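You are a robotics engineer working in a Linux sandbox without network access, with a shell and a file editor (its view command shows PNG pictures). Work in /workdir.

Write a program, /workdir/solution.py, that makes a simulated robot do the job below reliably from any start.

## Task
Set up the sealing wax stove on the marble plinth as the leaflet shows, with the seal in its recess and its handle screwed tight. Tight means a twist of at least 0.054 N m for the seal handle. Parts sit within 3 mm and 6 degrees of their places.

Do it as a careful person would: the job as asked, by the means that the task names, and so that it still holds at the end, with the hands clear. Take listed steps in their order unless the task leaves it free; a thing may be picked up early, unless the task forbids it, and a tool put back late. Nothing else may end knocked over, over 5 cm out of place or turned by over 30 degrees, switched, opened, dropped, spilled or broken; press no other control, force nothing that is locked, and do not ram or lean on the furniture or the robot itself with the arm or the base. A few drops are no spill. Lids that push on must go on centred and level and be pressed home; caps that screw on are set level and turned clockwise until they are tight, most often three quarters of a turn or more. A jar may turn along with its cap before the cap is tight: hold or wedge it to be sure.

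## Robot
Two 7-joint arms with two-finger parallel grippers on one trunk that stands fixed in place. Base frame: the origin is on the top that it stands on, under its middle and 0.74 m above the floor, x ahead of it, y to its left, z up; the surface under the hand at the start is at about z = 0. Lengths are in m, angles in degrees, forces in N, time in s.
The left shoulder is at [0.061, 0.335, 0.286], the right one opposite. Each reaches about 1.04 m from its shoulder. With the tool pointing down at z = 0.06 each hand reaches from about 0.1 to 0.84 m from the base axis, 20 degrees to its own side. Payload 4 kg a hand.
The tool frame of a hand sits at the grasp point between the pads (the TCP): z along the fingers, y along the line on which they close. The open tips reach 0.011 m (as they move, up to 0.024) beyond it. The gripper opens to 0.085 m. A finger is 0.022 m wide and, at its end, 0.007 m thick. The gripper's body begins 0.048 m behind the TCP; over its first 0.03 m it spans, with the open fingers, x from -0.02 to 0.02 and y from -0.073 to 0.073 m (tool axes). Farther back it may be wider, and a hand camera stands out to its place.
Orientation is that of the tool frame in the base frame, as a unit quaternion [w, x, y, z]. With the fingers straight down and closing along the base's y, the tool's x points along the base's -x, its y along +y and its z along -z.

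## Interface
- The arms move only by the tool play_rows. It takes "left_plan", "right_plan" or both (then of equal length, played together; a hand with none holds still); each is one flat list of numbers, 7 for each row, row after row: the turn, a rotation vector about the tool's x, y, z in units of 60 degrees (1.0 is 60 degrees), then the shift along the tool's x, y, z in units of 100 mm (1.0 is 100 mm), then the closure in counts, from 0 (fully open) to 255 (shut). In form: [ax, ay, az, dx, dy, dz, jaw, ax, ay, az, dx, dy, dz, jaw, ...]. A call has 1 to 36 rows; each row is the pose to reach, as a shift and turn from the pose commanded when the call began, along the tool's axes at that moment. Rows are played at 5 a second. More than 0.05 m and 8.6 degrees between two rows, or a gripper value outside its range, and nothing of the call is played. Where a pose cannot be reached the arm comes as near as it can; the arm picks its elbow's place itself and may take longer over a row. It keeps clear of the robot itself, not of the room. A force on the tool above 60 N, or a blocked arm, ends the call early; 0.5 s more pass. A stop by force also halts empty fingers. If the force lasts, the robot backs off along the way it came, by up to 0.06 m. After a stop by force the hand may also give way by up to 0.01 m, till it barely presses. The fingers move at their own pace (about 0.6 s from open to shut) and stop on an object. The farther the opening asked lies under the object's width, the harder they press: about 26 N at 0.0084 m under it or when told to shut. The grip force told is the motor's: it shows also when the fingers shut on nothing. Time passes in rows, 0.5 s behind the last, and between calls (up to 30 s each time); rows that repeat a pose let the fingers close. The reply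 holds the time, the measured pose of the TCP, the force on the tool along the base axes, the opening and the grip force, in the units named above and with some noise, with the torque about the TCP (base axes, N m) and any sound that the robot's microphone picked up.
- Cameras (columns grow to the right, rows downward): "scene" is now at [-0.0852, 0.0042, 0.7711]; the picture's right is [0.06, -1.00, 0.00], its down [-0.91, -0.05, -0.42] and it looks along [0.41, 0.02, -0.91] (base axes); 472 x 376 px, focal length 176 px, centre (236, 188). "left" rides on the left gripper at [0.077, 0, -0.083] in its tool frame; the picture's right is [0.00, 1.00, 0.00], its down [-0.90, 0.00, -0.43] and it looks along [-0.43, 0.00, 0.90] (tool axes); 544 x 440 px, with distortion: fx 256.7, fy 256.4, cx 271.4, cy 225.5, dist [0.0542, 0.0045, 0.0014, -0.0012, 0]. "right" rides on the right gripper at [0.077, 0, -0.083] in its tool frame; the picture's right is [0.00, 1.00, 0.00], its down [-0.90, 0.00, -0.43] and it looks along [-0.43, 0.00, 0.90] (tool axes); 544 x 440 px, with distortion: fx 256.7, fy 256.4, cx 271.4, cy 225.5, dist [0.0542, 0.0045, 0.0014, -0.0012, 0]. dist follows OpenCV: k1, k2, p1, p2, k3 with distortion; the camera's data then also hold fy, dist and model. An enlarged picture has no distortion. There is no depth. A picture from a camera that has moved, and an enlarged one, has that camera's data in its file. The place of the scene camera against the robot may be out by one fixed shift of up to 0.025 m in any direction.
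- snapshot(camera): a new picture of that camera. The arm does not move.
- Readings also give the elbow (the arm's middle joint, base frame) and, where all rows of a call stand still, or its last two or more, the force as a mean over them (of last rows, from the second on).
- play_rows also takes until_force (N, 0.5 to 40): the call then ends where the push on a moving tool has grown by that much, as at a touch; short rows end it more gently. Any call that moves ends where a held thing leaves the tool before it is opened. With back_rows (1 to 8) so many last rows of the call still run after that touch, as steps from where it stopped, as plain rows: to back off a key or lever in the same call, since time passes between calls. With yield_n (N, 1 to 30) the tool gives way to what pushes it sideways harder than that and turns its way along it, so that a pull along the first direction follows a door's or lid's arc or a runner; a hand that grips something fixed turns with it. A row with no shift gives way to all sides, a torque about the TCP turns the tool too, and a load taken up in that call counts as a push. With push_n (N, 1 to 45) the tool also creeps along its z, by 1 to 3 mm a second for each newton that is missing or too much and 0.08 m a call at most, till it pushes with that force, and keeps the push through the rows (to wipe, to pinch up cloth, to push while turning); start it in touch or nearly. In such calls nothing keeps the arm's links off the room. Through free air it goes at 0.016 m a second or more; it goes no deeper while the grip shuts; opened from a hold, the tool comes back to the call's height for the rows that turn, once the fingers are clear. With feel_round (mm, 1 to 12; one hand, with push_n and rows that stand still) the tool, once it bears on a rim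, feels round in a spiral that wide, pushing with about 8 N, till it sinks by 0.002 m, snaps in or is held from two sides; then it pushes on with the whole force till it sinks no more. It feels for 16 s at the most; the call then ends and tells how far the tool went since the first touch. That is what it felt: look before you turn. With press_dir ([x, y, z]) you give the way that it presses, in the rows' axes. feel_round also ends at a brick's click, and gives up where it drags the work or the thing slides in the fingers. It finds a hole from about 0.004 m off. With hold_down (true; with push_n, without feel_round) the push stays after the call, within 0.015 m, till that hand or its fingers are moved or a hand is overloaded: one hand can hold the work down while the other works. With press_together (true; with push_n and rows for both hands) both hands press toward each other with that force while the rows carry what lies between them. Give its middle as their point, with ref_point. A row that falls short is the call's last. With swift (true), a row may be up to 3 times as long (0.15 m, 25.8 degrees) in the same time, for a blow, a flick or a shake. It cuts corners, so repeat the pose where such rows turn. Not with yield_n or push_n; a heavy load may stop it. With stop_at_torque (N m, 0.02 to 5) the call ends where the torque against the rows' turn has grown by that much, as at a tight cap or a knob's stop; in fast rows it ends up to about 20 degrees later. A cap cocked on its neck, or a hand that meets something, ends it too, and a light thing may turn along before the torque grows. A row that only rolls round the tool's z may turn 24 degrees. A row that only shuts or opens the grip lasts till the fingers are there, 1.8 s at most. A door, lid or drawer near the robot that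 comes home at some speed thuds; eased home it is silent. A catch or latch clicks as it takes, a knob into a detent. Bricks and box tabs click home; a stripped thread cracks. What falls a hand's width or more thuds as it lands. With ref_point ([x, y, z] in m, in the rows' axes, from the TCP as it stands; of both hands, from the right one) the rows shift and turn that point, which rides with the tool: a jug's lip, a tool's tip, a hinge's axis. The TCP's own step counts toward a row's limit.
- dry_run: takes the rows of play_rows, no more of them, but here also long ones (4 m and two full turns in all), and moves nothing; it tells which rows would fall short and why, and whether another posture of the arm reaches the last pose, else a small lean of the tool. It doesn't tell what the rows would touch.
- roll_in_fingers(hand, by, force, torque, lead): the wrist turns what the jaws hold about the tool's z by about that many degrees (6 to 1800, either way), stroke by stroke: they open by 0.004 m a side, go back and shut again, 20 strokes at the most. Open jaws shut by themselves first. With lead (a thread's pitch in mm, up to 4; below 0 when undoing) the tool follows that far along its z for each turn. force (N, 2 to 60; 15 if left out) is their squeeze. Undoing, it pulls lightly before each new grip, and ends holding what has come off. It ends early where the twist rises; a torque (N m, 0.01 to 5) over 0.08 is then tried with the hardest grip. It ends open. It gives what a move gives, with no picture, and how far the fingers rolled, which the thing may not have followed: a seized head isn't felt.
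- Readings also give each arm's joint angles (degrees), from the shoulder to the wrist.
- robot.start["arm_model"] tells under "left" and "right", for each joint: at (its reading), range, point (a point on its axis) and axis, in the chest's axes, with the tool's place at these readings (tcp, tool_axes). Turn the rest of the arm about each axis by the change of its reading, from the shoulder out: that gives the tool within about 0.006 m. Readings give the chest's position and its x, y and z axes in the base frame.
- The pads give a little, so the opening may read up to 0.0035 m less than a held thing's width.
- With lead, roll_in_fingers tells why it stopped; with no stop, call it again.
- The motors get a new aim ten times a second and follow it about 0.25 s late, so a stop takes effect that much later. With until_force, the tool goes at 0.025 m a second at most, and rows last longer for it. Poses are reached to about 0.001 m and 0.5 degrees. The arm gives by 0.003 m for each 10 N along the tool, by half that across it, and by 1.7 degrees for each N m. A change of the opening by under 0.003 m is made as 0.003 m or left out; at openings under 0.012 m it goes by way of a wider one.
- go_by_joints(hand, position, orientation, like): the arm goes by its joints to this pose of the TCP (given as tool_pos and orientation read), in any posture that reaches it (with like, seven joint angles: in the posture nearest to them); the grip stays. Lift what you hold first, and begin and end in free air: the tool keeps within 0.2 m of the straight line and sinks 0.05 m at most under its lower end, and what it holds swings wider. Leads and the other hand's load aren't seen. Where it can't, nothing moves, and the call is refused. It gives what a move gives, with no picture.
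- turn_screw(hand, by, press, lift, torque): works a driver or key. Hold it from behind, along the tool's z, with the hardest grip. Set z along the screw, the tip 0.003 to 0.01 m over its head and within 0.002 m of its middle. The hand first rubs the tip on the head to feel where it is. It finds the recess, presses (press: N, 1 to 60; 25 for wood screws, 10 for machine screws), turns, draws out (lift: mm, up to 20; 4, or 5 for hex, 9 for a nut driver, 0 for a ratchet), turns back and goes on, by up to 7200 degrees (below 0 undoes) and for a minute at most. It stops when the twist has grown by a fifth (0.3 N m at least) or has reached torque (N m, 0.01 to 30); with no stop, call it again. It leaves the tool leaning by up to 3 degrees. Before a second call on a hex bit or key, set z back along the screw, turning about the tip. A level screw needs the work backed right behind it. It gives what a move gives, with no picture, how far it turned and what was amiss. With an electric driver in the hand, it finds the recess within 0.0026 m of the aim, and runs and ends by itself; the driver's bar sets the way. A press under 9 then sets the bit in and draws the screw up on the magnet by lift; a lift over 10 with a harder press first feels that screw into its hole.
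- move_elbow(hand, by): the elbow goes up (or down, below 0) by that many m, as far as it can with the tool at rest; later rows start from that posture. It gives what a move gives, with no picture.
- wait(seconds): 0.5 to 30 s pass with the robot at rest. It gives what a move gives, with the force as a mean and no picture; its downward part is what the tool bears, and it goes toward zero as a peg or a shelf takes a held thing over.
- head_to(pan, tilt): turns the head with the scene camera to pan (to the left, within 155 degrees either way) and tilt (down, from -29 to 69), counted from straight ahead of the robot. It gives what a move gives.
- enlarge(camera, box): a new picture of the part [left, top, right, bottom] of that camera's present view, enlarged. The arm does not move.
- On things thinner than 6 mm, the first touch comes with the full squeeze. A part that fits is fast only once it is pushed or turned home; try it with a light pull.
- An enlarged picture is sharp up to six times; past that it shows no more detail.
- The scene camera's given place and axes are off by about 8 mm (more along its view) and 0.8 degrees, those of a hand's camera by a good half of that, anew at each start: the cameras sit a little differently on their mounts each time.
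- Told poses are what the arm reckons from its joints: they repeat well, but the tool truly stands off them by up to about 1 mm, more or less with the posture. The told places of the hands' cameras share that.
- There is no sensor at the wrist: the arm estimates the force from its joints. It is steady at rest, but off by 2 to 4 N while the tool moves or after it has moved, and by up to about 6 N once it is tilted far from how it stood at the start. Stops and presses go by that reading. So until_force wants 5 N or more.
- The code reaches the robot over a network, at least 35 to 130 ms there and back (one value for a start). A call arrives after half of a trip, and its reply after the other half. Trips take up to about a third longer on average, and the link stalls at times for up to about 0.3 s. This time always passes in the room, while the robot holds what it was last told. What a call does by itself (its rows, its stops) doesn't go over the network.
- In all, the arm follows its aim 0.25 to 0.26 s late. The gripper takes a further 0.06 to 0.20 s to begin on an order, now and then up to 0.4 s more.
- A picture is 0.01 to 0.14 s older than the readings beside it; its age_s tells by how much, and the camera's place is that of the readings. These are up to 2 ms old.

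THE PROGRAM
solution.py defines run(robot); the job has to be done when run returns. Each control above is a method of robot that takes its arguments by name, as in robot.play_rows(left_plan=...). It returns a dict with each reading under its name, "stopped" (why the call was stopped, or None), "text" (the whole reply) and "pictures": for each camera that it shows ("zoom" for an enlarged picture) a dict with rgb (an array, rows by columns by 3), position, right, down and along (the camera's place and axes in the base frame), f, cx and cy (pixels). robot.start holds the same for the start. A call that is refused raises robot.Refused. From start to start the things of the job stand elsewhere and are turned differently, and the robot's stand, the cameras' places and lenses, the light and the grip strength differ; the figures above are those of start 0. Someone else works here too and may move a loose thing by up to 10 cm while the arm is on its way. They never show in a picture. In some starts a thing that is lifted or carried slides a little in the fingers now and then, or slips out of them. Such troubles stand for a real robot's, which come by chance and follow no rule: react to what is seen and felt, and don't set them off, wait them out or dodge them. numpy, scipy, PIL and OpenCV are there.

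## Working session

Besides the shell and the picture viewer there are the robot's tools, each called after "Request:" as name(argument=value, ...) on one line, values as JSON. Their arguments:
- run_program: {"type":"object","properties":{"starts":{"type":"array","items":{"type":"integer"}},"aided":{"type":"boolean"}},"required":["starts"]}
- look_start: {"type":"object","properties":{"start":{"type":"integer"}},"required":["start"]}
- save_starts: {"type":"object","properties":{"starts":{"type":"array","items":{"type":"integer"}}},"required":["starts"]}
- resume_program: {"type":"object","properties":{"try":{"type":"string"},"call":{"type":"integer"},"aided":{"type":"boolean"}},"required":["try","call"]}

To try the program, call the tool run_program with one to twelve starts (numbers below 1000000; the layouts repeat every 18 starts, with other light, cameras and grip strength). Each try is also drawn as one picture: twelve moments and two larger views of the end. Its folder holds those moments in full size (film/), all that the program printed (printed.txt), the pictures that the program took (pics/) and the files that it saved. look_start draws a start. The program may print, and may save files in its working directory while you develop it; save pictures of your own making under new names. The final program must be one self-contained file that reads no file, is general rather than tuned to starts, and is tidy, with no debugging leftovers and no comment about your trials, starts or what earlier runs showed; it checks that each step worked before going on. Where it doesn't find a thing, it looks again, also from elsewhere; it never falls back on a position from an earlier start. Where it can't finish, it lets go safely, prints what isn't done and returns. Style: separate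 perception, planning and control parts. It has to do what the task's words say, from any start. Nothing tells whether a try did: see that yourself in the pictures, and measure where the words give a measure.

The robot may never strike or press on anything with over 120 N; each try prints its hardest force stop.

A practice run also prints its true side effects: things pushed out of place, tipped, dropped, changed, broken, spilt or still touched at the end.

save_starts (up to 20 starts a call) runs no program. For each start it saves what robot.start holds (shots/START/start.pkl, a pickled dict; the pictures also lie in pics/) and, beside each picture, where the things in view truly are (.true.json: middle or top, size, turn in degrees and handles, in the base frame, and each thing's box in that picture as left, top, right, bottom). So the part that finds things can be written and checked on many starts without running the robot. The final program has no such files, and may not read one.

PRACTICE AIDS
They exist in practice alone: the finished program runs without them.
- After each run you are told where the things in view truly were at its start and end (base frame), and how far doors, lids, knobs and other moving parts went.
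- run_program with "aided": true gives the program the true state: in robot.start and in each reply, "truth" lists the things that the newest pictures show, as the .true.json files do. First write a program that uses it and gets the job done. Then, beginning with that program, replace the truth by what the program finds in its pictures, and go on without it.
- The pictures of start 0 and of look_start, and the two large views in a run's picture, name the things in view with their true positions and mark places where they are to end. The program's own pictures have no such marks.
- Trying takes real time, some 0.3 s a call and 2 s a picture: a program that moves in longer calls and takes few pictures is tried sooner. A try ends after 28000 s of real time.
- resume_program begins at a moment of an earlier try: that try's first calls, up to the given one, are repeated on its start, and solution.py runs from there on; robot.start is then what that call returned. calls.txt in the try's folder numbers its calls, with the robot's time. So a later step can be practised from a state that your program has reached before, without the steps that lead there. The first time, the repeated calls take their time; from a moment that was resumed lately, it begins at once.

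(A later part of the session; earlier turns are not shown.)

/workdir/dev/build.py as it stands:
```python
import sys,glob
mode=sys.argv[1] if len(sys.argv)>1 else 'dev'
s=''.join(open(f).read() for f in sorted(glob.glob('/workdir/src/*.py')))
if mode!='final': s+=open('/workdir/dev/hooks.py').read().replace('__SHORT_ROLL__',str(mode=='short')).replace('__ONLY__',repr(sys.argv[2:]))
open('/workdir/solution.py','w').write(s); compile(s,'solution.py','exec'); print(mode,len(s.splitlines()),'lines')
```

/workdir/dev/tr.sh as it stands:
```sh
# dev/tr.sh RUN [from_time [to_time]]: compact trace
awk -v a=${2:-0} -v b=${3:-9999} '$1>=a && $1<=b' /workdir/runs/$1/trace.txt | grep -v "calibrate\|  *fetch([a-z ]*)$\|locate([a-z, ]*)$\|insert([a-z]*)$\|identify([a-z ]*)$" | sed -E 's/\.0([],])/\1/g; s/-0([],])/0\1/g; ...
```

Request:
run_program(starts=[178,181,182,187,189,194])

```text
start 178: the program ran to its end; ended at 661 s after 294 calls; force stops 0; side effects: none; picture: runs/039_start178/film.png
truly, at the start (base frame, m): marble plinth middle [0.38, -0.207, 0.026], turned 149.0 degrees; tea light middle [0.211, 0.044, 0.019], turned -34.0 degrees; brass pillar middle [0.26, 0.117, 0.046], turned -90.0 degrees; brass pillar middle [0.26, 0.057, 0.046], turned -90.0 degrees; brass pillar middle [0.33, 0.117, 0.046], turned -90.0 degrees; brass pillar middle [0.33, 0.057, 0.046], turned -90.0 degrees; stove plate middle [0.36, -0.023, 0.027], turned -90.0 degrees; melting spoon middle [0.298, -0.474, 0.019], turned -42.0 degrees; square seal head middle [0.173, -0.111, 0.012], turned 159.0 degrees; seal handle middle [0.189, -0.342, 0.017], turned -168.0 degrees; blue project board middle [0.341, -0.183, 0.012], turned -90.0 degrees; wax stove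 leaflet middle [0.604, -0.176, 0.133], turned -89.0 degrees
truly, at the end (base frame, m): marble plinth middle [0.38, -0.207, 0.026], turned 149.0 degrees; tea light middle [0.41, -0.225, 0.043], turned -71.0 degrees; brass pillar middle [0.417, -0.253, 0.059], turned -91.0 degrees; brass pillar middle [0.439, -0.217, 0.059], turned -166.0 degrees; brass pillar middle [0.402, -0.196, 0.059], turned -136.0 degrees; brass pillar middle [0.381, -0.232, 0.059], turned -106.0 degrees; stove plate middle [0.41, -0.224, 0.087], turned -121.0 degrees; melting spoon middle [0.441, -0.243, 0.094], turned 149.0 degrees; square seal head middle [0.335, -0.181, 0.043], turned 59.0 degrees; seal handle middle [0.335, -0.181, 0.085], turned 131.0 degrees; towel middle [0.315, 0.458, 0.008], its own corners [[0.434, 0.608, 0.003], [0.252, 0.622, 0.001], [0.238, 0.307, 0.001], [0.368, 0.301, 0.001]], 44% lying open
The stove is set up and the seal's handle is tight.

start 181: the program ran to its end; ended at 713 s after 287 calls; force stops 0; side effects: none; picture: runs/039_start181/film.png
truly, at the start (base frame, m): marble plinth middle [0.355, -0.088, 0.026], turned -19.0 degrees; tea light middle [0.208, 0.042, 0.019], turned 45.0 degrees; brass pillar middle [0.26, 0.235, 0.046], turned -90.0 degrees; brass pillar middle [0.26, 0.175, 0.046], turned -90.0 degrees; brass pillar middle [0.33, 0.235, 0.046], turned -90.0 degrees; brass pillar middle [0.33, 0.175, 0.046], turned -90.0 degrees; stove plate middle [0.36, 0.095, 0.027], turned -90.0 degrees; melting spoon middle [0.394, -0.325, 0.024], turned -31.0 degrees; square seal head middle [0.205, -0.23, 0.025], turned -61.0 degrees; seal handle middle [0.236, -0.321, 0.024], turned 142.0 degrees; wax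 stove leaflet middle [0.605, -0.097, 0.133], turned -90.0 degrees; blue project board middle [0.34, -0.065, 0.012], turned -90.0 degrees
truly, at the end (base frame, m): marble plinth middle [0.355, -0.088, 0.026], turned -19.0 degrees; tea light middle [0.322, -0.076, 0.043], turned 44.0 degrees; brass pillar middle [0.309, -0.05, 0.059], turned -94.0 degrees; brass pillar middle [0.295, -0.089, 0.059], turned -67.0 degrees; brass pillar middle [0.335, -0.103, 0.059], turned -111.0 degrees; brass pillar middle [0.348, -0.063, 0.059], turned -79.0 degrees; stove plate middle [0.322, -0.077, 0.087], turned -109.0 degrees; melting spoon middle [0.288, -0.066, 0.094], turned -19.0 degrees; square seal head middle [0.404, -0.105, 0.043], turned -18.0 degrees; seal handle middle [0.404, -0.105, 0.085], turned -93.0 degrees; towel middle [0.315, 0.558, 0.008], its own corners [[0.434, 0.708, 0.003], [0.252, 0.722, 0.001], [0.238, 0.407, 0.001], [0.367, 0.402, 0.001]], 44% lying open
seal handle: it has slipped out of the fingers
The stove is set up and the seal's handle is tight.

start 182: the program ran to its end; ended at 653 s after 282 calls; force stops 0; side effects: none; picture: runs/039_start182/film.png
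truly, at the start (base frame, m): marble plinth middle [0.332, -0.134, 0.026], turned -166.0 degrees; tea light middle [0.154, 0.175, 0.019], turned -90.0 degrees; brass pillar middle [0.21, 0.235, 0.046], turned -90.0 degrees; brass pillar middle [0.21, 0.175, 0.046], turned -90.0 degrees; brass pillar middle [0.28, 0.235, 0.046], turned -90.0 degrees; brass pillar middle [0.28, 0.175, 0.046], turned -90.0 degrees; stove plate middle [0.31, 0.095, 0.027], turned -90.0 degrees; melting spoon middle [0.343, -0.28, 0.019], turned -34.0 degrees; square seal head middle [0.163, -0.112, 0.025], turned 31.0 degrees; seal handle middle [0.221, -0.371, 0.024], turned -122.0 degrees; wax stove leaflet middle [0.561, -0.142, 0.133], turned -89.0 degrees; blue project board middle [0.29, -0.065, 0.012], turned -90.0 degrees
truly, at the end (base frame, m): marble plinth middle [0.332, -0.134, 0.026], turned -166.0 degrees; tea light middle [0.366, -0.125, 0.043], turned -135.0 degrees; brass pillar middle [0.392, -0.14, 0.059], turned -106.0 degrees; brass pillar middle [0.381, -0.099, 0.059], turned -121.0 degrees; brass pillar middle [0.341, -0.11, 0.059], turned -91.0 degrees; brass pillar middle [0.35, -0.151, 0.059], turned -166.0 degrees; stove plate middle [0.366, -0.125, 0.087], turned -76.0 degrees; melting spoon middle [0.4, -0.117, 0.094], turned -166.0 degrees; square seal head middle [0.282, -0.147, 0.043], turned 106.0 degrees; seal handle middle [0.282, -0.147, 0.085], turned -35.0 degrees; towel middle [0.265, 0.558, 0.008], its own corners [[0.384, 0.708, 0.003], [0.202, 0.722, 0.001], [0.188, 0.407, 0.001], [0.317, 0.402, 0.001]], 44% lying open
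The stove is set up and the seal's handle is tight.

start 187: the program ran to its end; ended at 719 s after 319 calls; force stops 0; side effects: none; picture: runs/039_start187/film.png
truly, at the start (base frame, m): marble plinth middle [0.3, -0.144, 0.026], turned -114.0 degrees; tea light middle [0.215, 0.086, 0.019], turned -174.0 degrees; brass pillar middle [0.257, 0.227, 0.046], turned -90.0 degrees; brass pillar middle [0.257, 0.167, 0.046], turned -90.0 degrees; brass pillar middle [0.327, 0.228, 0.046], turned -90.0 degrees; brass pillar middle [0.327, 0.168, 0.046], turned -90.0 degrees; stove plate middle [0.358, 0.088, 0.027], turned -90.0 degrees; melting spoon middle [0.399, -0.342, 0.027], turned -94.0 degrees; square seal head middle [0.189, -0.29, 0.02], turned 124.0 degrees; seal handle middle [0.251, -0.378, 0.024], turned 33.0 degrees; wax stove leaflet middle [0.604, -0.093, 0.133], turned -92.0 degrees; blue project board middle [0.339, -0.072, 0.012], turned -90.0 degrees
truly, at the end (base frame, m): marble plinth middle [0.3, -0.144, 0.026], turned -114.0 degrees; tea light middle [0.315, -0.111, 0.043], turned 178.0 degrees; brass pillar middle [0.342, -0.101, 0.059], turned -99.0 degrees; brass pillar middle [0.303, -0.084, 0.059], turned -84.0 degrees; brass pillar middle [0.287, -0.122, 0.059], turned -114.0 degrees; brass pillar middle [0.325, -0.139, 0.059], turned -159.0 degrees; stove plate middle [0.315, -0.111, 0.087], turned -114.0 degrees; melting spoon middle [0.329, -0.079, 0.094], turned -114.0 degrees; square seal head middle [0.278, -0.191, 0.043], turned 156.0 degrees; seal handle middle [0.278, -0.191, 0.085], turned -33.0 degrees; towel middle [0.315, 0.558, 0.008], its own corners [[0.434, 0.708, 0.003],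 [0.252, 0.722, 0.001], [0.238, 0.407, 0.001], [0.368, 0.401, 0.001]], 44% lying open
tea light: the fingers didn't get hold of it
tea light: it is no longer where it was
The stove is set up and the seal's handle is tight.

start 189: the program ran to its end; ended at 676 s after 283 calls; force stops 0; side effects: none; picture: runs/039_start189/film.png
truly, at the start (base frame, m): marble plinth middle [0.29, -0.156, 0.026], turned 69.0 degrees; tea light middle [0.161, 0.082, 0.019], turned -43.0 degrees; brass pillar middle [0.21, 0.235, 0.046], turned -90.0 degrees; brass pillar middle [0.21, 0.175, 0.046], turned -90.0 degrees; brass pillar middle [0.28, 0.235, 0.046], turned -90.0 degrees; brass pillar middle [0.28, 0.175, 0.046], turned -90.0 degrees; stove plate middle [0.31, 0.095, 0.027], turned -90.0 degrees; melting spoon middle [0.339, -0.345, 0.025], turned -5.0 degrees; square seal head middle [0.151, -0.092, 0.025], turned 145.0 degrees; seal handle middle [0.196, -0.288, 0.024], turned -12.0 degrees; wax stove leaflet middle [0.55, -0.071, 0.133], turned -91.0 degrees; blue project board middle [0.29, -0.065, 0.012], turned -90.0 degrees
truly, at the end (base frame, m): marble plinth middle [0.29, -0.156, 0.026], turned 69.0 degrees; tea light middle [0.278, -0.188, 0.043], turned -120.0 degrees; brass pillar middle [0.25, -0.2, 0.059], turned -67.0 degrees; brass pillar middle [0.289, -0.216, 0.059], turned -127.0 degrees; brass pillar middle [0.305, -0.176, 0.059], turned -81.0 degrees; brass pillar middle [0.265, -0.162, 0.059], turned -66.0 degrees; stove plate middle [0.278, -0.188, 0.087], turned -111.0 degrees; melting spoon middle [0.265, -0.22, 0.094], turned 69.0 degrees; seal handle middle [0.309, -0.107, 0.085], turned 116.0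 degrees; towel middle [0.265, 0.558, 0.008], its own corners [[0.384, 0.708, 0.003], [0.202, 0.722, 0.001], [0.188, 0.407, 0.001], [0.317, 0.402, 0.001]], 44% lying open
The stove is set up and the seal's handle is tight.

start 194: the program ran to its end; ended at 791 s after 356 calls; force stops 0; side effects: none; picture: runs/039_start194/film.png
truly, at the start (base frame, m): marble plinth middle [0.298, 0.004, 0.026], turned 91.0 degrees; tea light middle [0.213, 0.257, 0.019], turned -114.0 degrees; brass pillar middle [0.26, 0.335, 0.046], turned -90.0 degrees; brass pillar middle [0.26, 0.275, 0.046], turned -90.0 degrees; brass pillar middle [0.33, 0.335, 0.046], turned -90.0 degrees; brass pillar middle [0.33, 0.275, 0.046], turned -90.0 degrees; stove plate middle [0.36, 0.195, 0.027], turned -90.0 degrees; melting spoon middle [0.483, -0.219, 0.015], turned 167.0 degrees; square seal head middle [0.214, -0.275, 0.025], turned 131.0 degrees; seal handle middle [0.173, -0.23, 0.018], turned -121.0 degrees; wax stove leaflet middle [0.595, 0.046, 0.133], turned -91.0 degrees; blue project board middle [0.34, 0.035, 0.012], turned -90.0 degrees; towel middle [0.315, 0.658, 0.008], its own corners [[0.434, 0.808, 0.003], [0.252, 0.822, 0.001], [0.238, 0.507, 0.001], [0.368, 0.501, 0.001]], 44% lying open
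truly, at the end (base frame, m): marble plinth middle [0.298, 0.004, 0.026], turned 91.0 degrees; tea light middle [0.298, -0.031, 0.043], turned -117.0 degrees; brass pillar middle [0.278, -0.053, 0.059], turned -75.0 degrees; brass pillar middle [0.319, -0.051, 0.059], turned -75.0 degrees; brass pillar middle [0.319, -0.01, 0.059], turned -89.0 degrees; brass pillar middle [0.277, -0.01, 0.059], turned -89.0 degrees; stove plate middle [0.299, -0.031, 0.087], turned -180.0 degrees; melting spoon middle [0.299, -0.066, 0.094], turned 91.0 degrees; seal handle middle [0.297, 0.056, 0.085], turned 38.0 degrees; towel middle [0.315, 0.658, 0.008], its own corners [[0.434, 0.808, 0.003], [0.252, 0.822, 0.001], [0.238, 0.507, 0.001], [0.368, 0.501, 0.001]], 44% lying open
seal handle: it has slipped out of the fingers
seal handle: it has slipped out of the fingers
The stove is set up and the seal's handle is tight.
```

```bash
cd /workdir && diff -r src /tmp/src_v12 && echo same && for r in 039_start178 039_start181 039_start182 039_start187 039_start189 039_start194; do echo == $r; W=150 bash dev/tr.sh $r | grep "accept(tea light)" | head -2; W=150 bash dev/tr.sh $r | grep "NO\|TROUBLE\|STOP\|REFUSED\|rolled\|END\|nudge"; done
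```

```text
same
== 039_start178
 22.0 c15 p10 accept(tea light) ok s[0.67] [215.1,42.6,19.2]
 75.7 c22 p14 accept(tea light) ok s[0.71] d[-3.4,1.5,-0.3] r[-0.1,0,0.2]
 585.6 c281 p73 rolled 960.0 strokes 6
 637.5 c282 p73 STOP roll_in_fingers the twist at the wrist rose to the torque asked for
 637.5 c282 p73 rolled 477.0 strokes 5
 660.7 c294 p77 END cpu 168
== 039_start181
 22.2 c14 p10 accept(tea light) ok s[0.68] [206.3,39.7,19.3]
 86.4 c23 p16 accept(tea light) ok s[0.66] d[2.8,1.5,-0.3] r[-0.2,-0.7,-0.2]
 464.4 c224 p64 STOP go_by_joints stopped (right hand): the held thing left the tool; the commanded pose is now the measured one
 465.9 c225 p64 travel(right) TROUBLE it has slipped out of the fingers
 473.5 c229 p66 travel(right) NO [-58,-246,83] lean40 j[12,8,-3,94,-1,84,-14] cpu2.7
 500.0 c240 p68 travel(right) NO [247,-222,89] lean44 j[-155,62,62,136,-36,57,-136] cpu11.6
 635.8 c273 p74 rolled 940.0 strokes 6
 687.4 c274 p74 STOP roll_in_fingers the twist at the wrist rose to the torque asked for
 687.4 c274 p74 rolled 502.0 strokes 5
 713.3 c287 p78 END cpu 208
== 039_start182
 22.8 c14 p10 accept(tea light) ok s[0.61] [150.1,173.4,18.9]
 92.3 c26 p19 accept(tea light) ok s[0.68] d[3.8,0.7,0.2] r[0,-0.1,-2.2]
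 578.1 c267 p74 rolled 1030.0 strokes 6
 628.7 c268 p74 STOP roll_in_fingers the twist at the wrist rose to the torque asked for
 628.7 c268 p74 rolled 393.0 strokes 5
 652.6 c282 p78 END cpu 184
== 039_start187
 21.7 c20 p16 accept(tea light) ok s[0.69] [216.5,84.6,19]
 82.3 c27 p20 accept(tea light) ok s[0.74] d[-1.8,1.6,-0.3] r[0.1,0,0]
 91.9 c31 p20 fetch(tea light) TROUBLE the fingers didn't get hold of it
 96.9 c34 p21 accept(tea light) NO s[0.47] d[5.5,44,93.4] r[140.6,9.8,104.6]
 96.9 c34 p21 locate(right,tea light) TROUBLE it is no longer where it was
 165.1 c73 p32 creep() NO left[-0.6,0.2,10.9]
 168.8 c74 p32 STOP play_rows stopped in row 3 (right hand): it sank and bears again, or is held from two sides; the commanded pose is now the measure
 633.5 c307 p79 rolled 840.0 strokes 6
 697.5 c308 p79 STOP roll_in_fingers the twist at the wrist rose to the torque asked for
 697.5 c308 p79 rolled 586.0 strokes 6
 719.5 c319 p83 END cpu 190
== 039_start189
 22.5 c14 p10 accept(tea light) ok s[0.61] [162.4,79.6,19.2]
 76.1 c21 p14 accept(tea light) ok s[0.61] d[-1.2,2.5,-0.5] r[0.2,-0.2,0.4]
 582.9 c267 p68 rolled 870.0 strokes 6
 645.6 c268 p68 STOP roll_in_fingers the twist at the wrist rose to the torque asked for
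 645.6 c268 p68 rolled 559.0 strokes 6
 675.7 c283 p72 END cpu 177
== 039_start194
 19.2 c13 p9 accept(tea light) ok s[0.66] [209.8,255.1,19.2]
 70.5 c21 p14 accept(tea light) ok s[0.67] d[3,1.6,-0.3] r[-0.2,-1.1,0.9]
 513.9 c273 p67 STOP go_by_joints stopped (right hand): the held thing left the tool; the commanded pose is now the measured one
 515.5 c274 p67 travel(right) TROUBLE it has slipped out of the fingers
 565.1 c297 p71 STOP go_by_joints stopped (left hand): the held thing left the tool; the commanded pose is now the measured one
 566.6 c298 p71 travel(left) TROUBLE it has slipped out of the fingers
 716.1 c342 p81 rolled 980.0 strokes 6
 767.2 c343 p81 STOP roll_in_fingers the twist at the wrist rose to the torque asked for
 767.2 c343 p81 rolled 451.0 strokes 5
 791.5 c356 p85 END cpu 203
```

```bash
cd /workdir && python dev/build.py final && echo "long lines: $(awk 'length>120' solution.py | wc -l)"; grep -n -i "trial\|run 0\|start [0-9]\|debug\|pickle\|open(\|truth\|TODO\|hook" solution.py; python - <<'E'
import ast,re,collections
s=open('solution.py').read(); t=ast.parse(s)
names=collections.Counter(re.findall(r'[A-Za-z_]\w*',s))
for n in ast.walk(t):
    if isinstance(n,(ast.FunctionDef,ast.ClassDef)) and names[n.name]<2 and not n.name.startswith('__'): print('unused',n.name)
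    if isinstance(n,ast.Name) and isinstance(n.ctx,ast.Store) and names[n.id]<2: print('unused var',n.id,n.lineno)
E
ls runs | grep -o "start\(19[5-9]\|20[0-9]\|21[0-2]\)$"; md5sum solution.py
```

```text
final 2105 lines
long lines: 0
f11ed41e1365182e06cf74709d8782de  solution.py
```

Request:
run_program(starts=[195,196,197,198,199,200,201,202,203,204,205,206])

```text
start 195: the program ran to its end; ended at 762 s after 319 calls; force stops 0; side effects: none; picture: runs/040_start195/film.png
truly, at the start (base frame, m): marble plinth middle [0.275, -0.066, 0.026], turned 162.0 degrees; tea light middle [0.429, -0.022, 0.019], turned -85.0 degrees; brass pillar middle [0.26, 0.235, 0.046], turned -90.0 degrees; brass pillar middle [0.26, 0.175, 0.046], turned -90.0 degrees; brass pillar middle [0.33, 0.235, 0.046], turned -90.0 degrees; brass pillar middle [0.33, 0.175, 0.046], turned -90.0 degrees; stove plate middle [0.36, 0.095, 0.027], turned -90.0 degrees; melting spoon middle [0.47, -0.371, 0.015], turned 149.0 degrees; square seal head middle [0.162, -0.298, 0.011], turned -176.0 degrees; seal handle middle [0.155, -0.349, 0.013], turned 131.0 degrees; wax stove leaflet middle [0.605, -0.06, 0.133], turned -92.0 degrees; blue project board middle [0.34, -0.065, 0.012], turned -90.0 degrees
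truly, at the end (base frame, m): marble plinth middle [0.275, -0.066, 0.026], turned 162.0 degrees; tea light middle [0.309, -0.077, 0.043], turned -89.0 degrees; brass pillar middle [0.321, -0.104, 0.059], turned 177.0 degrees; brass pillar middle [0.335, -0.064, 0.059], turned -78.0 degrees; brass pillar middle [0.295, -0.051, 0.059], turned -93.0 degrees; brass pillar middle [0.282, -0.091, 0.059], turned -93.0 degrees; stove plate middle [0.308, -0.078, 0.087], turned -108.0 degrees; melting spoon middle [0.34, -0.088, 0.094], turned 161.0 degrees; square seal head middle [0.225, -0.05, 0.043], turned -19.0 degrees; seal handle middle [0.225, -0.05, 0.085], turned -13.0 degrees; towel middle [0.315, 0.558, 0.008], its own corners [[0.434, 0.708, 0.003], [0.252, 0.722, 0.001], [0.238, 0.407, 0.001], [0.368, 0.401, 0.001]], 44% lying open
tea light: the fingers didn't get hold of it
tea light: it is no longer where it was
The stove is set up and the seal's handle is tight.

start 196: the program ran to its end; ended at 739 s after 312 calls; force stops 0; side effects: none; picture: runs/040_start196/film.png
truly, at the start (base frame, m): marble plinth middle [0.38, -0.207, 0.026], turned 149.0 degrees; tea light middle [0.211, 0.044, 0.019], turned -34.0 degrees; brass pillar middle [0.26, 0.117, 0.046], turned -90.0 degrees; brass pillar middle [0.26, 0.057, 0.046], turned -90.0 degrees; brass pillar middle [0.33, 0.117, 0.046], turned -90.0 degrees; brass pillar middle [0.33, 0.057, 0.046], turned -90.0 degrees; stove plate middle [0.36, -0.023, 0.027], turned -90.0 degrees; melting spoon middle [0.298, -0.474, 0.019], turned -42.0 degrees; square seal head middle [0.173, -0.111, 0.012], turned 159.0 degrees; seal handle middle [0.189, -0.342, 0.017], turned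 -168.0 degrees; wax stove leaflet middle [0.604, -0.176, 0.133], turned -89.0 degrees; blue project board middle [0.341, -0.183, 0.012], turned -90.0 degrees
truly, at the end (base frame, m): marble plinth middle [0.38, -0.207, 0.026], turned 149.0 degrees; tea light middle [0.41, -0.224, 0.043], turned -30.0 degrees; brass pillar middle [0.417, -0.253, 0.059], turned -96.0 degrees; brass pillar middle [0.439, -0.217, 0.059], turned -172.0 degrees; brass pillar middle [0.403, -0.196, 0.059], turned -151.0 degrees; brass pillar middle [0.381, -0.232, 0.059], turned -151.0 degrees; stove plate middle [0.41, -0.225, 0.087], turned -121.0 degrees; melting spoon middle [0.44, -0.243, 0.094], turned 149.0 degrees; square seal head middle [0.335, -0.18, 0.043], turned 61.0 degrees; seal handle middle [0.335, -0.18, 0.085], turned 131.0 degrees; towel middle [0.315, 0.458, 0.008], its own corners [[0.434, 0.608, 0.003], [0.252, 0.622, 0.001], [0.238, 0.307, 0.001], [0.367, 0.302, 0.001]], 44% lying open
tea light: it is no longer where it was
The stove is set up and the seal's handle is tight.

start 197: the program ran to its end; ended at 693 s after 288 calls; force stops 0; side effects: none; picture: runs/040_start197/film.png
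truly, at the start (base frame, m): marble plinth middle [0.303, -0.198, 0.026], turned -59.0 degrees; tea light middle [0.341, -0.052, 0.019], turned -3.0 degrees; brass pillar middle [0.21, 0.185, 0.046], turned -90.0 degrees; brass pillar middle [0.21, 0.125, 0.046], turned -90.0 degrees; brass pillar middle [0.28, 0.185, 0.046], turned -90.0 degrees; brass pillar middle [0.28, 0.125, 0.046], turned -90.0 degrees; stove plate middle [0.31, 0.045, 0.027], turned -90.0 degrees; melting spoon middle [0.35, -0.473, 0.019], turned 119.0 degrees; square seal head middle [0.138, -0.138, 0.02], turned 121.0 degrees; seal handle middle [0.112, -0.201, 0.013], turned -102.0 degrees; wax stove leaflet middle [0.556, -0.21, 0.133], turned -88.0 degrees; blue project board middle [0.29, -0.115, 0.012], turned -90.0 degrees
truly, at the end (base frame, m): marble plinth middle [0.303, -0.198, 0.026], turned -59.0 degrees; tea light middle [0.286, -0.168, 0.043], turned 5.0 degrees; brass pillar middle [0.293, -0.139, 0.059], turned -44.0 degrees; brass pillar middle [0.257, -0.16, 0.059], turned -59.0 degrees; brass pillar middle [0.279, -0.197, 0.059], turned -74.0 degrees; brass pillar middle [0.314, -0.175, 0.059], turned -74.0 degrees; stove plate middle [0.286, -0.168, 0.087], turned -149.0 degrees; melting spoon middle [0.268, -0.139, 0.094], turned -60.0 degrees; square seal head middle [0.33, -0.243, 0.043], turned -59.0 degrees; seal handle middle [0.33, -0.243, 0.085], turned -119.0 degrees; towel middle [0.265, 0.508, 0.008], its own corners [[0.384, 0.658, 0.003], [0.202, 0.672, 0.001], [0.188, 0.357, 0.001], [0.317, 0.352, 0.001]], 44% lying open
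The stove is set up and the seal's handle is tight.

start 198: the program ran to its end; ended at 601 s after 255 calls; force stops 0; side effects: none; picture: runs/040_start198/film.png
truly, at the start (base frame, m): marble plinth middle [0.335, 0.036, 0.026], turned 160.0 degrees; tea light middle [0.25, 0.219, 0.019], turned 139.0 degrees; brass pillar middle [0.26, 0.275, 0.046], turned -90.0 degrees; brass pillar middle [0.33, 0.335, 0.046], turned -90.0 degrees; brass pillar middle [0.33, 0.275, 0.046], turned -90.0 degrees; stove plate middle [0.36, 0.195, 0.027], turned -90.0 degrees; melting spoon middle [0.356, -0.285, 0.024], turned -109.0 degrees; square seal head middle [0.188, -0.261, 0.014], turned 88.0 degrees; seal handle middle [0.147, -0.047, 0.013], turned -99.0 degrees; blue project board middle [0.34, 0.035, 0.012], turned -90.0 degrees; wax stove leaflet middle [0.612, -0.038, 0.133], turned -89.0 degrees; towel middle [0.315, 0.658, 0.008], its own corners [[0.434, 0.808, 0.003], [0.252, 0.822, 0.001], [0.238, 0.507, 0.001], [0.368, 0.501, 0.001]], 44% lying open
truly, at the end (base frame, m): marble plinth middle [0.335, 0.036, 0.026], turned 160.0 degrees; tea light middle [0.368, 0.025, 0.043], turned 98.0 degrees; brass pillar middle [0.38, -0.003, 0.059], turned -80.0 degrees; brass pillar middle [0.395, 0.036, 0.059], turned -95.0 degrees; brass pillar middle [0.356, 0.051, 0.059], turned -80.0 degrees; brass pillar middle [0.341, 0.012, 0.059], turned -111.0 degrees; stove plate middle [0.368, 0.024, 0.087], turned -110.0 degrees; melting spoon middle [0.401, 0.011, 0.094], turned 159.0 degrees; square seal head middle [0.286, 0.054, 0.043], turned 70.0 degrees; seal handle middle [0.286, 0.054, 0.085], turned 92.0 degrees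; towel middle [0.315, 0.658, 0.008], its own corners [[0.434, 0.808, 0.003], [0.252, 0.822, 0.001], [0.238, 0.507, 0.001], [0.368, 0.501, 0.001]], 44% lying open
The stove is set up and the seal's handle is tight.

start 199: the program ran to its end; ended at 628 s after 259 calls; force stops 0; side effects: none; picture: runs/040_start199/film.png
truly, at the start (base frame, m): marble plinth middle [0.355, -0.088, 0.026], turned -19.0 degrees; tea light middle [0.208, 0.042, 0.019], turned 45.0 degrees; brass pillar middle [0.26, 0.235, 0.046], turned -90.0 degrees; brass pillar middle [0.26, 0.175, 0.046], turned -90.0 degrees; brass pillar middle [0.33, 0.235, 0.046], turned -90.0 degrees; brass pillar middle [0.33, 0.175, 0.046], turned -90.0 degrees; stove plate middle [0.36, 0.095, 0.027], turned -90.0 degrees; melting spoon middle [0.394, -0.325, 0.024], turned -32.0 degrees; square seal head middle [0.205, -0.23, 0.025], turned -61.0 degrees; seal handle middle [0.236, -0.321, 0.024], turned 142.0 degrees; wax stove leaflet middle [0.605, -0.098, 0.133], turned -90.0 degrees; blue project board middle [0.34, -0.065, 0.012], turned -90.0 degrees
truly, at the end (base frame, m): marble plinth middle [0.355, -0.088, 0.026], turned -19.0 degrees; tea light middle [0.321, -0.077, 0.043], turned 15.0 degrees; brass pillar middle [0.309, -0.05, 0.059], turned -94.0 degrees; brass pillar middle [0.295, -0.09, 0.059], turned -79.0 degrees; brass pillar middle [0.336, -0.103, 0.059], turned -94.0 degrees; brass pillar middle [0.349, -0.064, 0.059], turned -109.0 degrees; stove plate middle [0.321, -0.077, 0.087], turned -109.0 degrees; melting spoon middle [0.288, -0.065, 0.094], turned -19.0 degrees; square seal head middle [0.404, -0.105, 0.043], turned -17.0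 degrees; seal handle middle [0.404, -0.105, 0.085], turned -25.0 degrees; towel middle [0.315, 0.558, 0.008], its own corners [[0.434, 0.708, 0.003], [0.252, 0.722, 0.001], [0.238, 0.407, 0.001], [0.368, 0.401, 0.001]], 44% lying open
The stove is set up and the seal's handle is tight.

start 200: the program did not end by itself; ended at 141 s after 53 calls; force stops 0; side effects: none; picture: runs/040_start200/film.png
truly, at the start (base frame, m): marble plinth middle [0.332, -0.134, 0.026], turned -166.0 degrees; tea light middle [0.154, 0.175, 0.019], turned -91.0 degrees; brass pillar middle [0.21, 0.235, 0.046], turned -90.0 degrees; brass pillar middle [0.21, 0.175, 0.046], turned -90.0 degrees; brass pillar middle [0.28, 0.235, 0.046], turned -90.0 degrees; brass pillar middle [0.28, 0.175, 0.046], turned -90.0 degrees; stove plate middle [0.31, 0.095, 0.027], turned -90.0 degrees; melting spoon middle [0.343, -0.28, 0.019], turned -34.0 degrees; square seal head middle [0.163, -0.112, 0.025], turned 31.0 degrees; seal handle middle [0.22, -0.371, 0.024], turned -122.0 degrees; wax stove leaflet middle [0.561, -0.142, 0.133], turned -89.0 degrees; blue project board middle [0.29, -0.065, 0.012], turned -90.0 degrees
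truly, at the end (base frame, m): marble plinth middle [0.332, -0.134, 0.026], turned -166.0 degrees; tea light middle [0.367, -0.126, 0.043], turned -134.0 degrees; brass pillar middle [0.21, 0.235, 0.046], turned -90.0 degrees; brass pillar middle [0.21, 0.175, 0.046], turned -90.0 degrees; brass pillar middle [0.28, 0.235, 0.046], turned -90.0 degrees; brass pillar middle [0.28, 0.175, 0.046], turned -90.0 degrees; stove plate middle [0.31, 0.095, 0.027], turned -90.0 degrees; melting spoon middle [0.343, -0.28, 0.019], turned -34.0 degrees; square seal head middle [0.163, -0.112, 0.025], turned 31.0 degrees; seal handle middle [0.22, -0.371, 0.024], turned -122.0 degrees; towel middle [0.265, 0.558, 0.008], its own corners [[0.384, 0.708, 0.003], [0.202, 0.722, 0.001], [0.188, 0.407, 0.001], [0.318, 0.401, 0.001]], 44% lying open; blue project board middle [0.29, -0.065, 0.012], turned -90.0 degrees

start 201: the program ran to its end; ended at 597 s after 252 calls; force stops 0; side effects: none; picture: runs/040_start201/film.png
truly, at the start (base frame, m): marble plinth middle [0.321, -0.135, 0.026], turned 166.0 degrees; tea light middle [0.436, -0.03, 0.019], turned 86.0 degrees; brass pillar middle [0.26, 0.235, 0.046], turned -90.0 degrees; brass pillar middle [0.26, 0.175, 0.046], turned -90.0 degrees; brass pillar middle [0.33, 0.235, 0.046], turned -90.0 degrees; brass pillar middle [0.33, 0.175, 0.046], turned -90.0 degrees; stove plate middle [0.36, 0.095, 0.027], turned -90.0 degrees; melting spoon middle [0.302, -0.312, 0.019], turned 102.0 degrees; square seal head middle [0.164, -0.116, 0.014], turned 19.0 degrees; seal handle middle [0.153, -0.31, 0.013], turned -124.0 degrees; wax stove leaflet middle [0.613, -0.042, 0.133], turned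 -90.0 degrees; blue project board middle [0.34, -0.065, 0.012], turned -90.0 degrees
truly, at the end (base frame, m): marble plinth middle [0.321, -0.135, 0.026], turned 166.0 degrees; tea light middle [0.355, -0.144, 0.043], turned 81.0 degrees; brass pillar middle [0.37, -0.169, 0.059], turned -44.0 degrees; brass pillar middle [0.381, -0.128, 0.059], turned -24.0 degrees; brass pillar middle [0.34, -0.118, 0.059], turned -179.0 degrees; brass pillar middle [0.33, -0.159, 0.059], turned -89.0 degrees; stove plate middle [0.355, -0.143, 0.087], turned -104.0 degrees; melting spoon middle [0.389, -0.152, 0.094], turned 165.0 degrees; square seal head middle [0.271, -0.122, 0.043], turned 76.0 degrees; seal handle middle [0.271, -0.122, 0.085], turned 6.0 degrees; towel middle [0.315, 0.558, 0.008], its own corners [[0.434, 0.708, 0.003], [0.252, 0.722, 0.001], [0.238, 0.407, 0.001], [0.367, 0.402, 0.001]], 44% lying open
The stove is set up and the seal's handle is tight.

start 202: the program ran to its end; ended at 645 s after 277 calls; force stops 0; side effects: none; picture: runs/040_start202/film.png
truly, at the start (base frame, m): marble plinth middle [0.3, -0.065, 0.026], turned -90.0 degrees; tea light middle [0.421, -0.048, 0.019], turned -111.0 degrees; brass pillar middle [0.26, 0.175, 0.046], turned -90.0 degrees; brass pillar middle [0.33, 0.235, 0.046], turned -90.0 degrees; brass pillar middle [0.33, 0.175, 0.046], turned -90.0 degrees; stove plate middle [0.36, 0.095, 0.027], turned -90.0 degrees; melting spoon middle [0.295, -0.39, 0.019], turned -90.0 degrees; square seal head middle [0.266, -0.188, 0.025], turned 110.0 degrees; seal handle middle [0.221, -0.358, 0.024], turned -86.0 degrees; wax stove leaflet middle [0.604, -0.148, 0.133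], turned -92.0 degrees; blue project board middle [0.34, -0.065, 0.012], turned -90.0 degrees; towel middle [0.315, 0.558, 0.008], its own corners [[0.434, 0.708, 0.003], [0.252, 0.722, 0.001], [0.238, 0.407, 0.001], [0.368, 0.401, 0.001]], 44% lying open
truly, at the end (base frame, m): marble plinth middle [0.3, -0.065, 0.026], turned -90.0 degrees; tea light middle [0.3, -0.03, 0.043], turned -137.0 degrees; brass pillar middle [0.321, -0.009, 0.059], turned 14.0 degrees; brass pillar middle [0.279, -0.009, 0.059], turned -75.0 degrees; brass pillar middle [0.279, -0.052, 0.059], turned -105.0 degrees; brass pillar middle [0.321, -0.051, 0.059], turned -90.0 degrees; stove plate middle [0.3, -0.03, 0.087], turned -90.0 degrees; melting spoon middle [0.3, 0.005, 0.094], turned -90.0 degrees; square seal head middle [0.3, -0.117, 0.043], turned 91.0 degrees; seal handle middle [0.3, -0.117, 0.085], turned 100.0 degrees; towel middle [0.315, 0.558, 0.008], its own corners [[0.434, 0.708, 0.003], [0.252, 0.722, 0.001], [0.238, 0.407, 0.001], [0.368, 0.401, 0.001]], 44% lying open
pillar: it has slipped out of the fingers
pillar: it or the plinth has shifted
The stove is set up and the seal's handle is tight.

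start 203: the program ran to its end; ended at 654 s after 281 calls; force stops 0; side effects: none; picture: runs/040_start203/film.png
truly, at the start (base frame, m): marble plinth middle [0.341, -0.147, 0.026], turned -179.0 degrees; tea light middle [0.31, -0.038, 0.019], turned -23.0 degrees; brass pillar middle [0.26, 0.235, 0.046], turned -90.0 degrees; brass pillar middle [0.26, 0.175, 0.046], turned -90.0 degrees; brass pillar middle [0.33, 0.235, 0.046], turned -90.0 degrees; brass pillar middle [0.33, 0.175, 0.046], turned -90.0 degrees; stove plate middle [0.36, 0.095, 0.027], turned -90.0 degrees; melting spoon middle [0.417, -0.323, 0.024], turned -43.0 degrees; square seal head middle [0.171, -0.287, 0.014], turned 138.0 degrees; seal handle middle [0.131, -0.166, 0.013], turned -116.0 degrees; wax stove leaflet middle [0.6, -0.046, 0.133], turned -88.0 degrees; blue project board middle [0.34, -0.065, 0.012], turned -90.0 degrees
truly, at the end (base frame, m): marble plinth middle [0.341, -0.147, 0.026], turned -179.0 degrees; tea light middle [0.376, -0.147, 0.043], turned -51.0 degrees; brass pillar middle [0.397, -0.167, 0.059], turned 151.0 degrees; brass pillar middle [0.396, -0.125, 0.059], turned -164.0 degrees; brass pillar middle [0.354, -0.126, 0.059], turned -164.0 degrees; brass pillar middle [0.355, -0.168, 0.059], turned -164.0 degrees; stove plate middle [0.376, -0.147, 0.087], turned -89.0 degrees; melting spoon middle [0.412, -0.146, 0.094], turned -179.0 degrees; square seal head middle [0.289, -0.148, 0.043], turned 93.0 degrees; seal handle middle [0.289, -0.148, 0.085], turned -169.0 degrees; towel middle [0.315, 0.558, 0.008], its own corners [[0.434, 0.708, 0.003], [0.252, 0.722, 0.001], [0.238, 0.407, 0.001], [0.367,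 0.402, 0.001]], 44% lying open
The stove is set up and the seal's handle is tight.

start 204: the program ran to its end; ended at 615 s after 263 calls; force stops 0; side effects: none; picture: runs/040_start204/film.png
truly, at the start (base frame, m): marble plinth middle [0.375, -0.087, 0.026], turned 1.0 degrees; tea light middle [0.426, 0.01, 0.019], turned 31.0 degrees; brass pillar middle [0.26, 0.235, 0.046], turned -90.0 degrees; brass pillar middle [0.26, 0.175, 0.046], turned -90.0 degrees; brass pillar middle [0.33, 0.235, 0.046], turned -90.0 degrees; brass pillar middle [0.33, 0.175, 0.046], turned -90.0 degrees; stove plate middle [0.36, 0.095, 0.027], turned -90.0 degrees; melting spoon middle [0.319, -0.385, 0.019], turned 99.0 degrees; square seal head middle [0.188, -0.07, 0.019], turned 111.0 degrees; seal handle middle [0.159, -0.144, 0.013], turned -135.0 degrees; blue project board middle [0.34, -0.065, 0.012], turned -90.0 degrees; wax stove leaflet middle [0.609, -0.052, 0.133], turned -91.0 degrees
truly, at the end (base frame, m): marble plinth middle [0.375, -0.087, 0.026], turned 1.0 degrees; tea light middle [0.34, -0.088, 0.043], turned 2.0 degrees; brass pillar middle [0.319, -0.067, 0.059], turned -165.0 degrees; brass pillar middle [0.319, -0.109, 0.059], turned -164.0 degrees; brass pillar middle [0.361, -0.108, 0.059], turned -165.0 degrees; brass pillar middle [0.361, -0.066, 0.059], turned -74.0 degrees; stove plate middle [0.341, -0.087, 0.087], turned -89.0 degrees; melting spoon middle [0.305, -0.086, 0.094], turned 1.0 degrees; square seal head middle [0.427, -0.086, 0.043], turned 91.0 degrees; seal handle middle [0.427, -0.086, 0.085], turned -13.0 degrees; towel middle [0.315, 0.558, 0.008], its own corners [[0.434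, 0.708, 0.003], [0.252, 0.722, 0.001], [0.238, 0.407, 0.001], [0.368, 0.401, 0.001]], 44% lying open
The stove is set up and the seal's handle is tight.

start 205: the program ran to its end; ended at 652 s after 275 calls; force stops 0; side effects: none; picture: runs/040_start205/film.png
truly, at the start (base frame, m): marble plinth middle [0.3, -0.143, 0.026], turned -114.0 degrees; tea light middle [0.215, 0.086, 0.019], turned -174.0 degrees; brass pillar middle [0.257, 0.227, 0.046], turned -90.0 degrees; brass pillar middle [0.257, 0.167, 0.046], turned -90.0 degrees; brass pillar middle [0.327, 0.228, 0.046], turned -90.0 degrees; brass pillar middle [0.327, 0.168, 0.046], turned -90.0 degrees; stove plate middle [0.358, 0.088, 0.027], turned -90.0 degrees; melting spoon middle [0.399, -0.342, 0.027], turned -93.0 degrees; square seal head middle [0.189, -0.29, 0.02], turned 124.0 degrees; seal handle middle [0.252, -0.377, 0.024], turned 33.0 degrees; wax stove leaflet middle [0.604, -0.092, 0.133], turned -92.0 degrees; blue project board middle [0.339, -0.072, 0.012], turned -90.0 degrees
truly, at the end (base frame, m): marble plinth middle [0.3, -0.143, 0.026], turned -114.0 degrees; tea light middle [0.315, -0.111, 0.043], turned 176.0 degrees; brass pillar middle [0.342, -0.101, 0.059], turned -99.0 degrees; brass pillar middle [0.304, -0.083, 0.059], turned -84.0 degrees; brass pillar middle [0.287, -0.122, 0.059], turned -129.0 degrees; brass pillar middle [0.325, -0.139, 0.059], turned -114.0 degrees; stove plate middle [0.315, -0.111, 0.087], turned -114.0 degrees; melting spoon middle [0.329, -0.079, 0.094], turned -114.0 degrees; square seal head middle [0.279, -0.191, 0.043], turned 157.0 degrees; seal handle middle [0.279, -0.191, 0.085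], turned -32.0 degrees; towel middle [0.315, 0.558, 0.008], its own corners [[0.434, 0.708, 0.003], [0.252, 0.722, 0.001], [0.238, 0.407, 0.001], [0.367, 0.402, 0.001]], 44% lying open
The stove is set up and the seal's handle is tight.

start 206: the program ran to its end; ended at 682 s after 303 calls; force stops 0; side effects: none; picture: runs/040_start206/film.png
truly, at the start (base frame, m): marble plinth middle [0.354, -0.061, 0.026], turned 38.0 degrees; tea light middle [0.406, 0.207, 0.019], turned -168.0 degrees; brass pillar middle [0.33, 0.235, 0.046], turned -90.0 degrees; brass pillar middle [0.33, 0.175, 0.046], turned -90.0 degrees; stove plate middle [0.36, 0.095, 0.027], turned -90.0 degrees; melting spoon middle [0.316, -0.354, 0.019], turned -63.0 degrees; square seal head middle [0.176, -0.194, 0.014], turned 111.0 degrees; seal handle middle [0.244, -0.346, 0.024], turned 69.0 degrees; wax stove leaflet middle [0.595, -0.065, 0.133], turned -90.0 degrees; blue project board middle [0.34, -0.065, 0.012], turned -90.0 degrees; towel middle [0.315, 0.558, 0.008], its own corners [[0.434, 0.708, 0.003], [0.252, 0.722, 0.001], [0.238, 0.407, 0.001], [0.368, 0.401, 0.001]], 44% lying open
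truly, at the end (base frame, m): marble plinth middle [0.354, -0.061, 0.026], turned 38.0 degrees; tea light middle [0.326, -0.082, 0.043], turned 134.0 degrees; brass pillar middle [0.297, -0.079, 0.059], turned -82.0 degrees; brass pillar middle [0.323, -0.112, 0.059], turned -82.0 degrees; brass pillar middle [0.356, -0.086, 0.059], turned -82.0 degrees; brass pillar middle [0.331, -0.053, 0.059], turned -82.0 degrees; stove plate middle [0.327, -0.082, 0.087], turned -142.0 degrees; melting spoon middle [0.298, -0.104, 0.094], turned 38.0 degrees; square seal head middle [0.395, -0.029, 0.043], turned 128.0 degrees; seal handle middle [0.395, -0.029, 0.085], turned 88.0 degrees; towel middle [0.315, 0.558, 0.008], its own corners [[0.434, 0.708, 0.003], [0.252, 0.722, 0.001], [0.238, 0.407, 0.001], [0.368, 0.401, 0.001]], 44% lying open
seal head: it has slipped out of the fingers
seal handle: it has slipped out of the fingers
The stove is set up and the seal's handle is tight.
```

```bash
cd /workdir; ls -la --time-style=full-iso runs/040_start200 | head -20; echo "--- printed"; cat runs/040_start200/printed.txt; echo "--- calls"; tail -16 runs/040_start200/calls.txt; ls -l --time-style=full-iso runs/040_start200/pics | tail -4; for s in 195 196 197 198 199 200 201 202 203 204 205 206; do echo $s $(stat -c %y runs/040_start$s/calls.txt | cut -c12-19); done; echo "--- same layout, earlier"; W=140 bash dev/tr.sh 029_start146 | sed -n 10,36p; free -m
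```

```text
total 1124
drwxr-xr-x   4 agent agent    4096 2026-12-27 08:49:07.670066874 +0000 .
drwxr-xr-x 156 agent agent    4096 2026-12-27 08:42:44.638052875 +0000 ..
-rw-r--r--   1 agent agent    1067 1970-01-01 00:00:00.000000000 +0000 calls.txt
drwxr-xr-x   2 agent agent    4096 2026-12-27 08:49:07.510066868 +0000 film
-rw-r--r--   1 agent agent 1018059 1970-01-01 00:00:00.000000000 +0000 film.png
drwxr-xr-x   2 agent agent    4096 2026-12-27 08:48:35.807240997 +0000 pics
-rw-r--r--   1 agent agent       0 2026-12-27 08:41:31.665727558 +0000 printed.txt
-rw-r--r--   1 agent agent  106954 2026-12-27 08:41:31.133726429 +0000 solution.py
--- printed
--- calls
38 111.8 s go_by_joints
39 112.8 s play_rows
40 112.8 s enlarge
41 115.4 s play_rows
42 116.4 s play_rows
43 116.5 s enlarge
44 120.4 s play_rows
45 121.5 s play_rows
46 122.7 s play_rows
47 123.6 s play_rows
48 123.7 s enlarge
49 130.0 s play_rows
50 132.3 s go_by_joints
51 133.3 s play_rows
52 133.3 s enlarge
53 141.2 s play_rows
-rw-r--r-- 1 agent agent    202 1970-01-01 00:00:00.000000000 +0000 062_zoom.json
-rw-r--r-- 1 agent agent 360489 1970-01-01 00:00:00.000000000 +0000 062_zoom.png
-rw-r--r-- 1 agent agent    196 1970-01-01 00:00:00.000000000 +0000 067_zoom.json
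-rw-r--r-- 1 agent agent 357707 1970-01-01 00:00:00.000000000 +0000 067_zoom.png
195 00:00:00
196 00:00:00
197 00:00:00
198 00:00:00
199 00:00:00
200 00:00:00
201 00:00:00
202 00:00:00
203 00:00:00
204 00:00:00
205 00:00:00
206 00:00:00
--- same layout, earlier
 22.4 c21 p17 install(tea light)
 99.0 c22 p17 travel(left) ok [300,580,220] lean0 j[-46,11,0,112,0,57,-14]
 103.4 c24 p17 travel(right) ok [153,178,112] lean1 j[60,44,-34,88,28,57,-56]
 104.4 c26 p18 accept(tea light) ok s[0.64,0.52] d[1.2,-3.8,-0.2] r[0.2,-0.5,52.7]
 116.7 c27 p18 creep() ok left[-0.5,-0.3,-0.1]
 117.9 c29 p19 sight_load(right) s[0.57,0.57] d[-0.2,0,-0.1] r[0.1,0.1,0] gap36.9
 129.1 c37 p19 travel(right) ok [364,-125,83] lean0 j[34,28,0,119,0,33,-28] cpu2.1
 130.2 c39 p20 sight_load(right) s[0.47,0.5] d[0,0,0] r[0,0,0] gap36.9
 130.2 c39 p20 accept(plinth) ok s[0.8] d[0.9,-1.1,-0.4] r[0,0.1,0.2]
 132.8 c40 p20 creep() ok left[-0.2,0.2,-0.2]
 133.8 c42 p21 sight_load(right) s[0.41,0.46] d[0,0,0] r[0,0,0] gap36.9
 133.8 c42 p21 accept(plinth) ok s[0.83] d[0.3,0,-0.1] r[0,-0.1,0]
 137.5 c43 p21 creep() ok left[0,-0.3,3.2]
 141.0 c47 p22 accept(plinth) ok s[0.81] d[-0.5,0,0.2] r[0,0.1,-0.1]
 141.0 c47 p22 is_seated(tea light) ok s[0.63] d[0.1,-0.4,-0.9] r[0.6,-1.2,0]
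 141.0 c47 p22 install(pillar)
 148.9 c49 p22 travel(right) ok [224,177,142] lean10 j[66,41,-1,78,-10,64,-62]
 149.9 c51 p23 accept(pillar) ok s[0.67] d[-1.1,-2,0.2] r[0.2,1.5,0]
 156.4 c52 p23 creep() ok left[-0.9,-0.9,-0.6]
 157.8 c54 p24 sight_load(right) s[0.76,0.78] d[0.5,-0.9,-0.1] r[-0.1,-0.1,0] gap12.1
 166.0 c60 p24 travel(right) ok [382,-100,106] lean9 j[33,32,1,105,-6,51,-28]
 167.0 c62 p25 sight_load(right) s[0.63,0.69] d[0,0,0] r[0,-0.1,0] gap12.1
 167.0 c62 p25 accept(plinth) ok s[0.81] d[0.4,0.2,0.1] r[0,0,0]
 169.7 c63 p25 creep() ok left[-0.2,-0.1,-0.4]
 170.7 c65 p26 sight_load(right) s[0.64,0.7] d[0,0,0] r[0,0,0] gap12.1
 170.7 c65 p26 accept(plinth) ok s[0.81] d[-0.3,0,0] r[0,0,0.1]
 174.9 c66 p26 creep() ok left[-0.2,0.1,3.2]
               total        used        free      shared  buff/cache   available
Mem:            3984         327        3670          13         210        3657
Swap:              0           0           0
```

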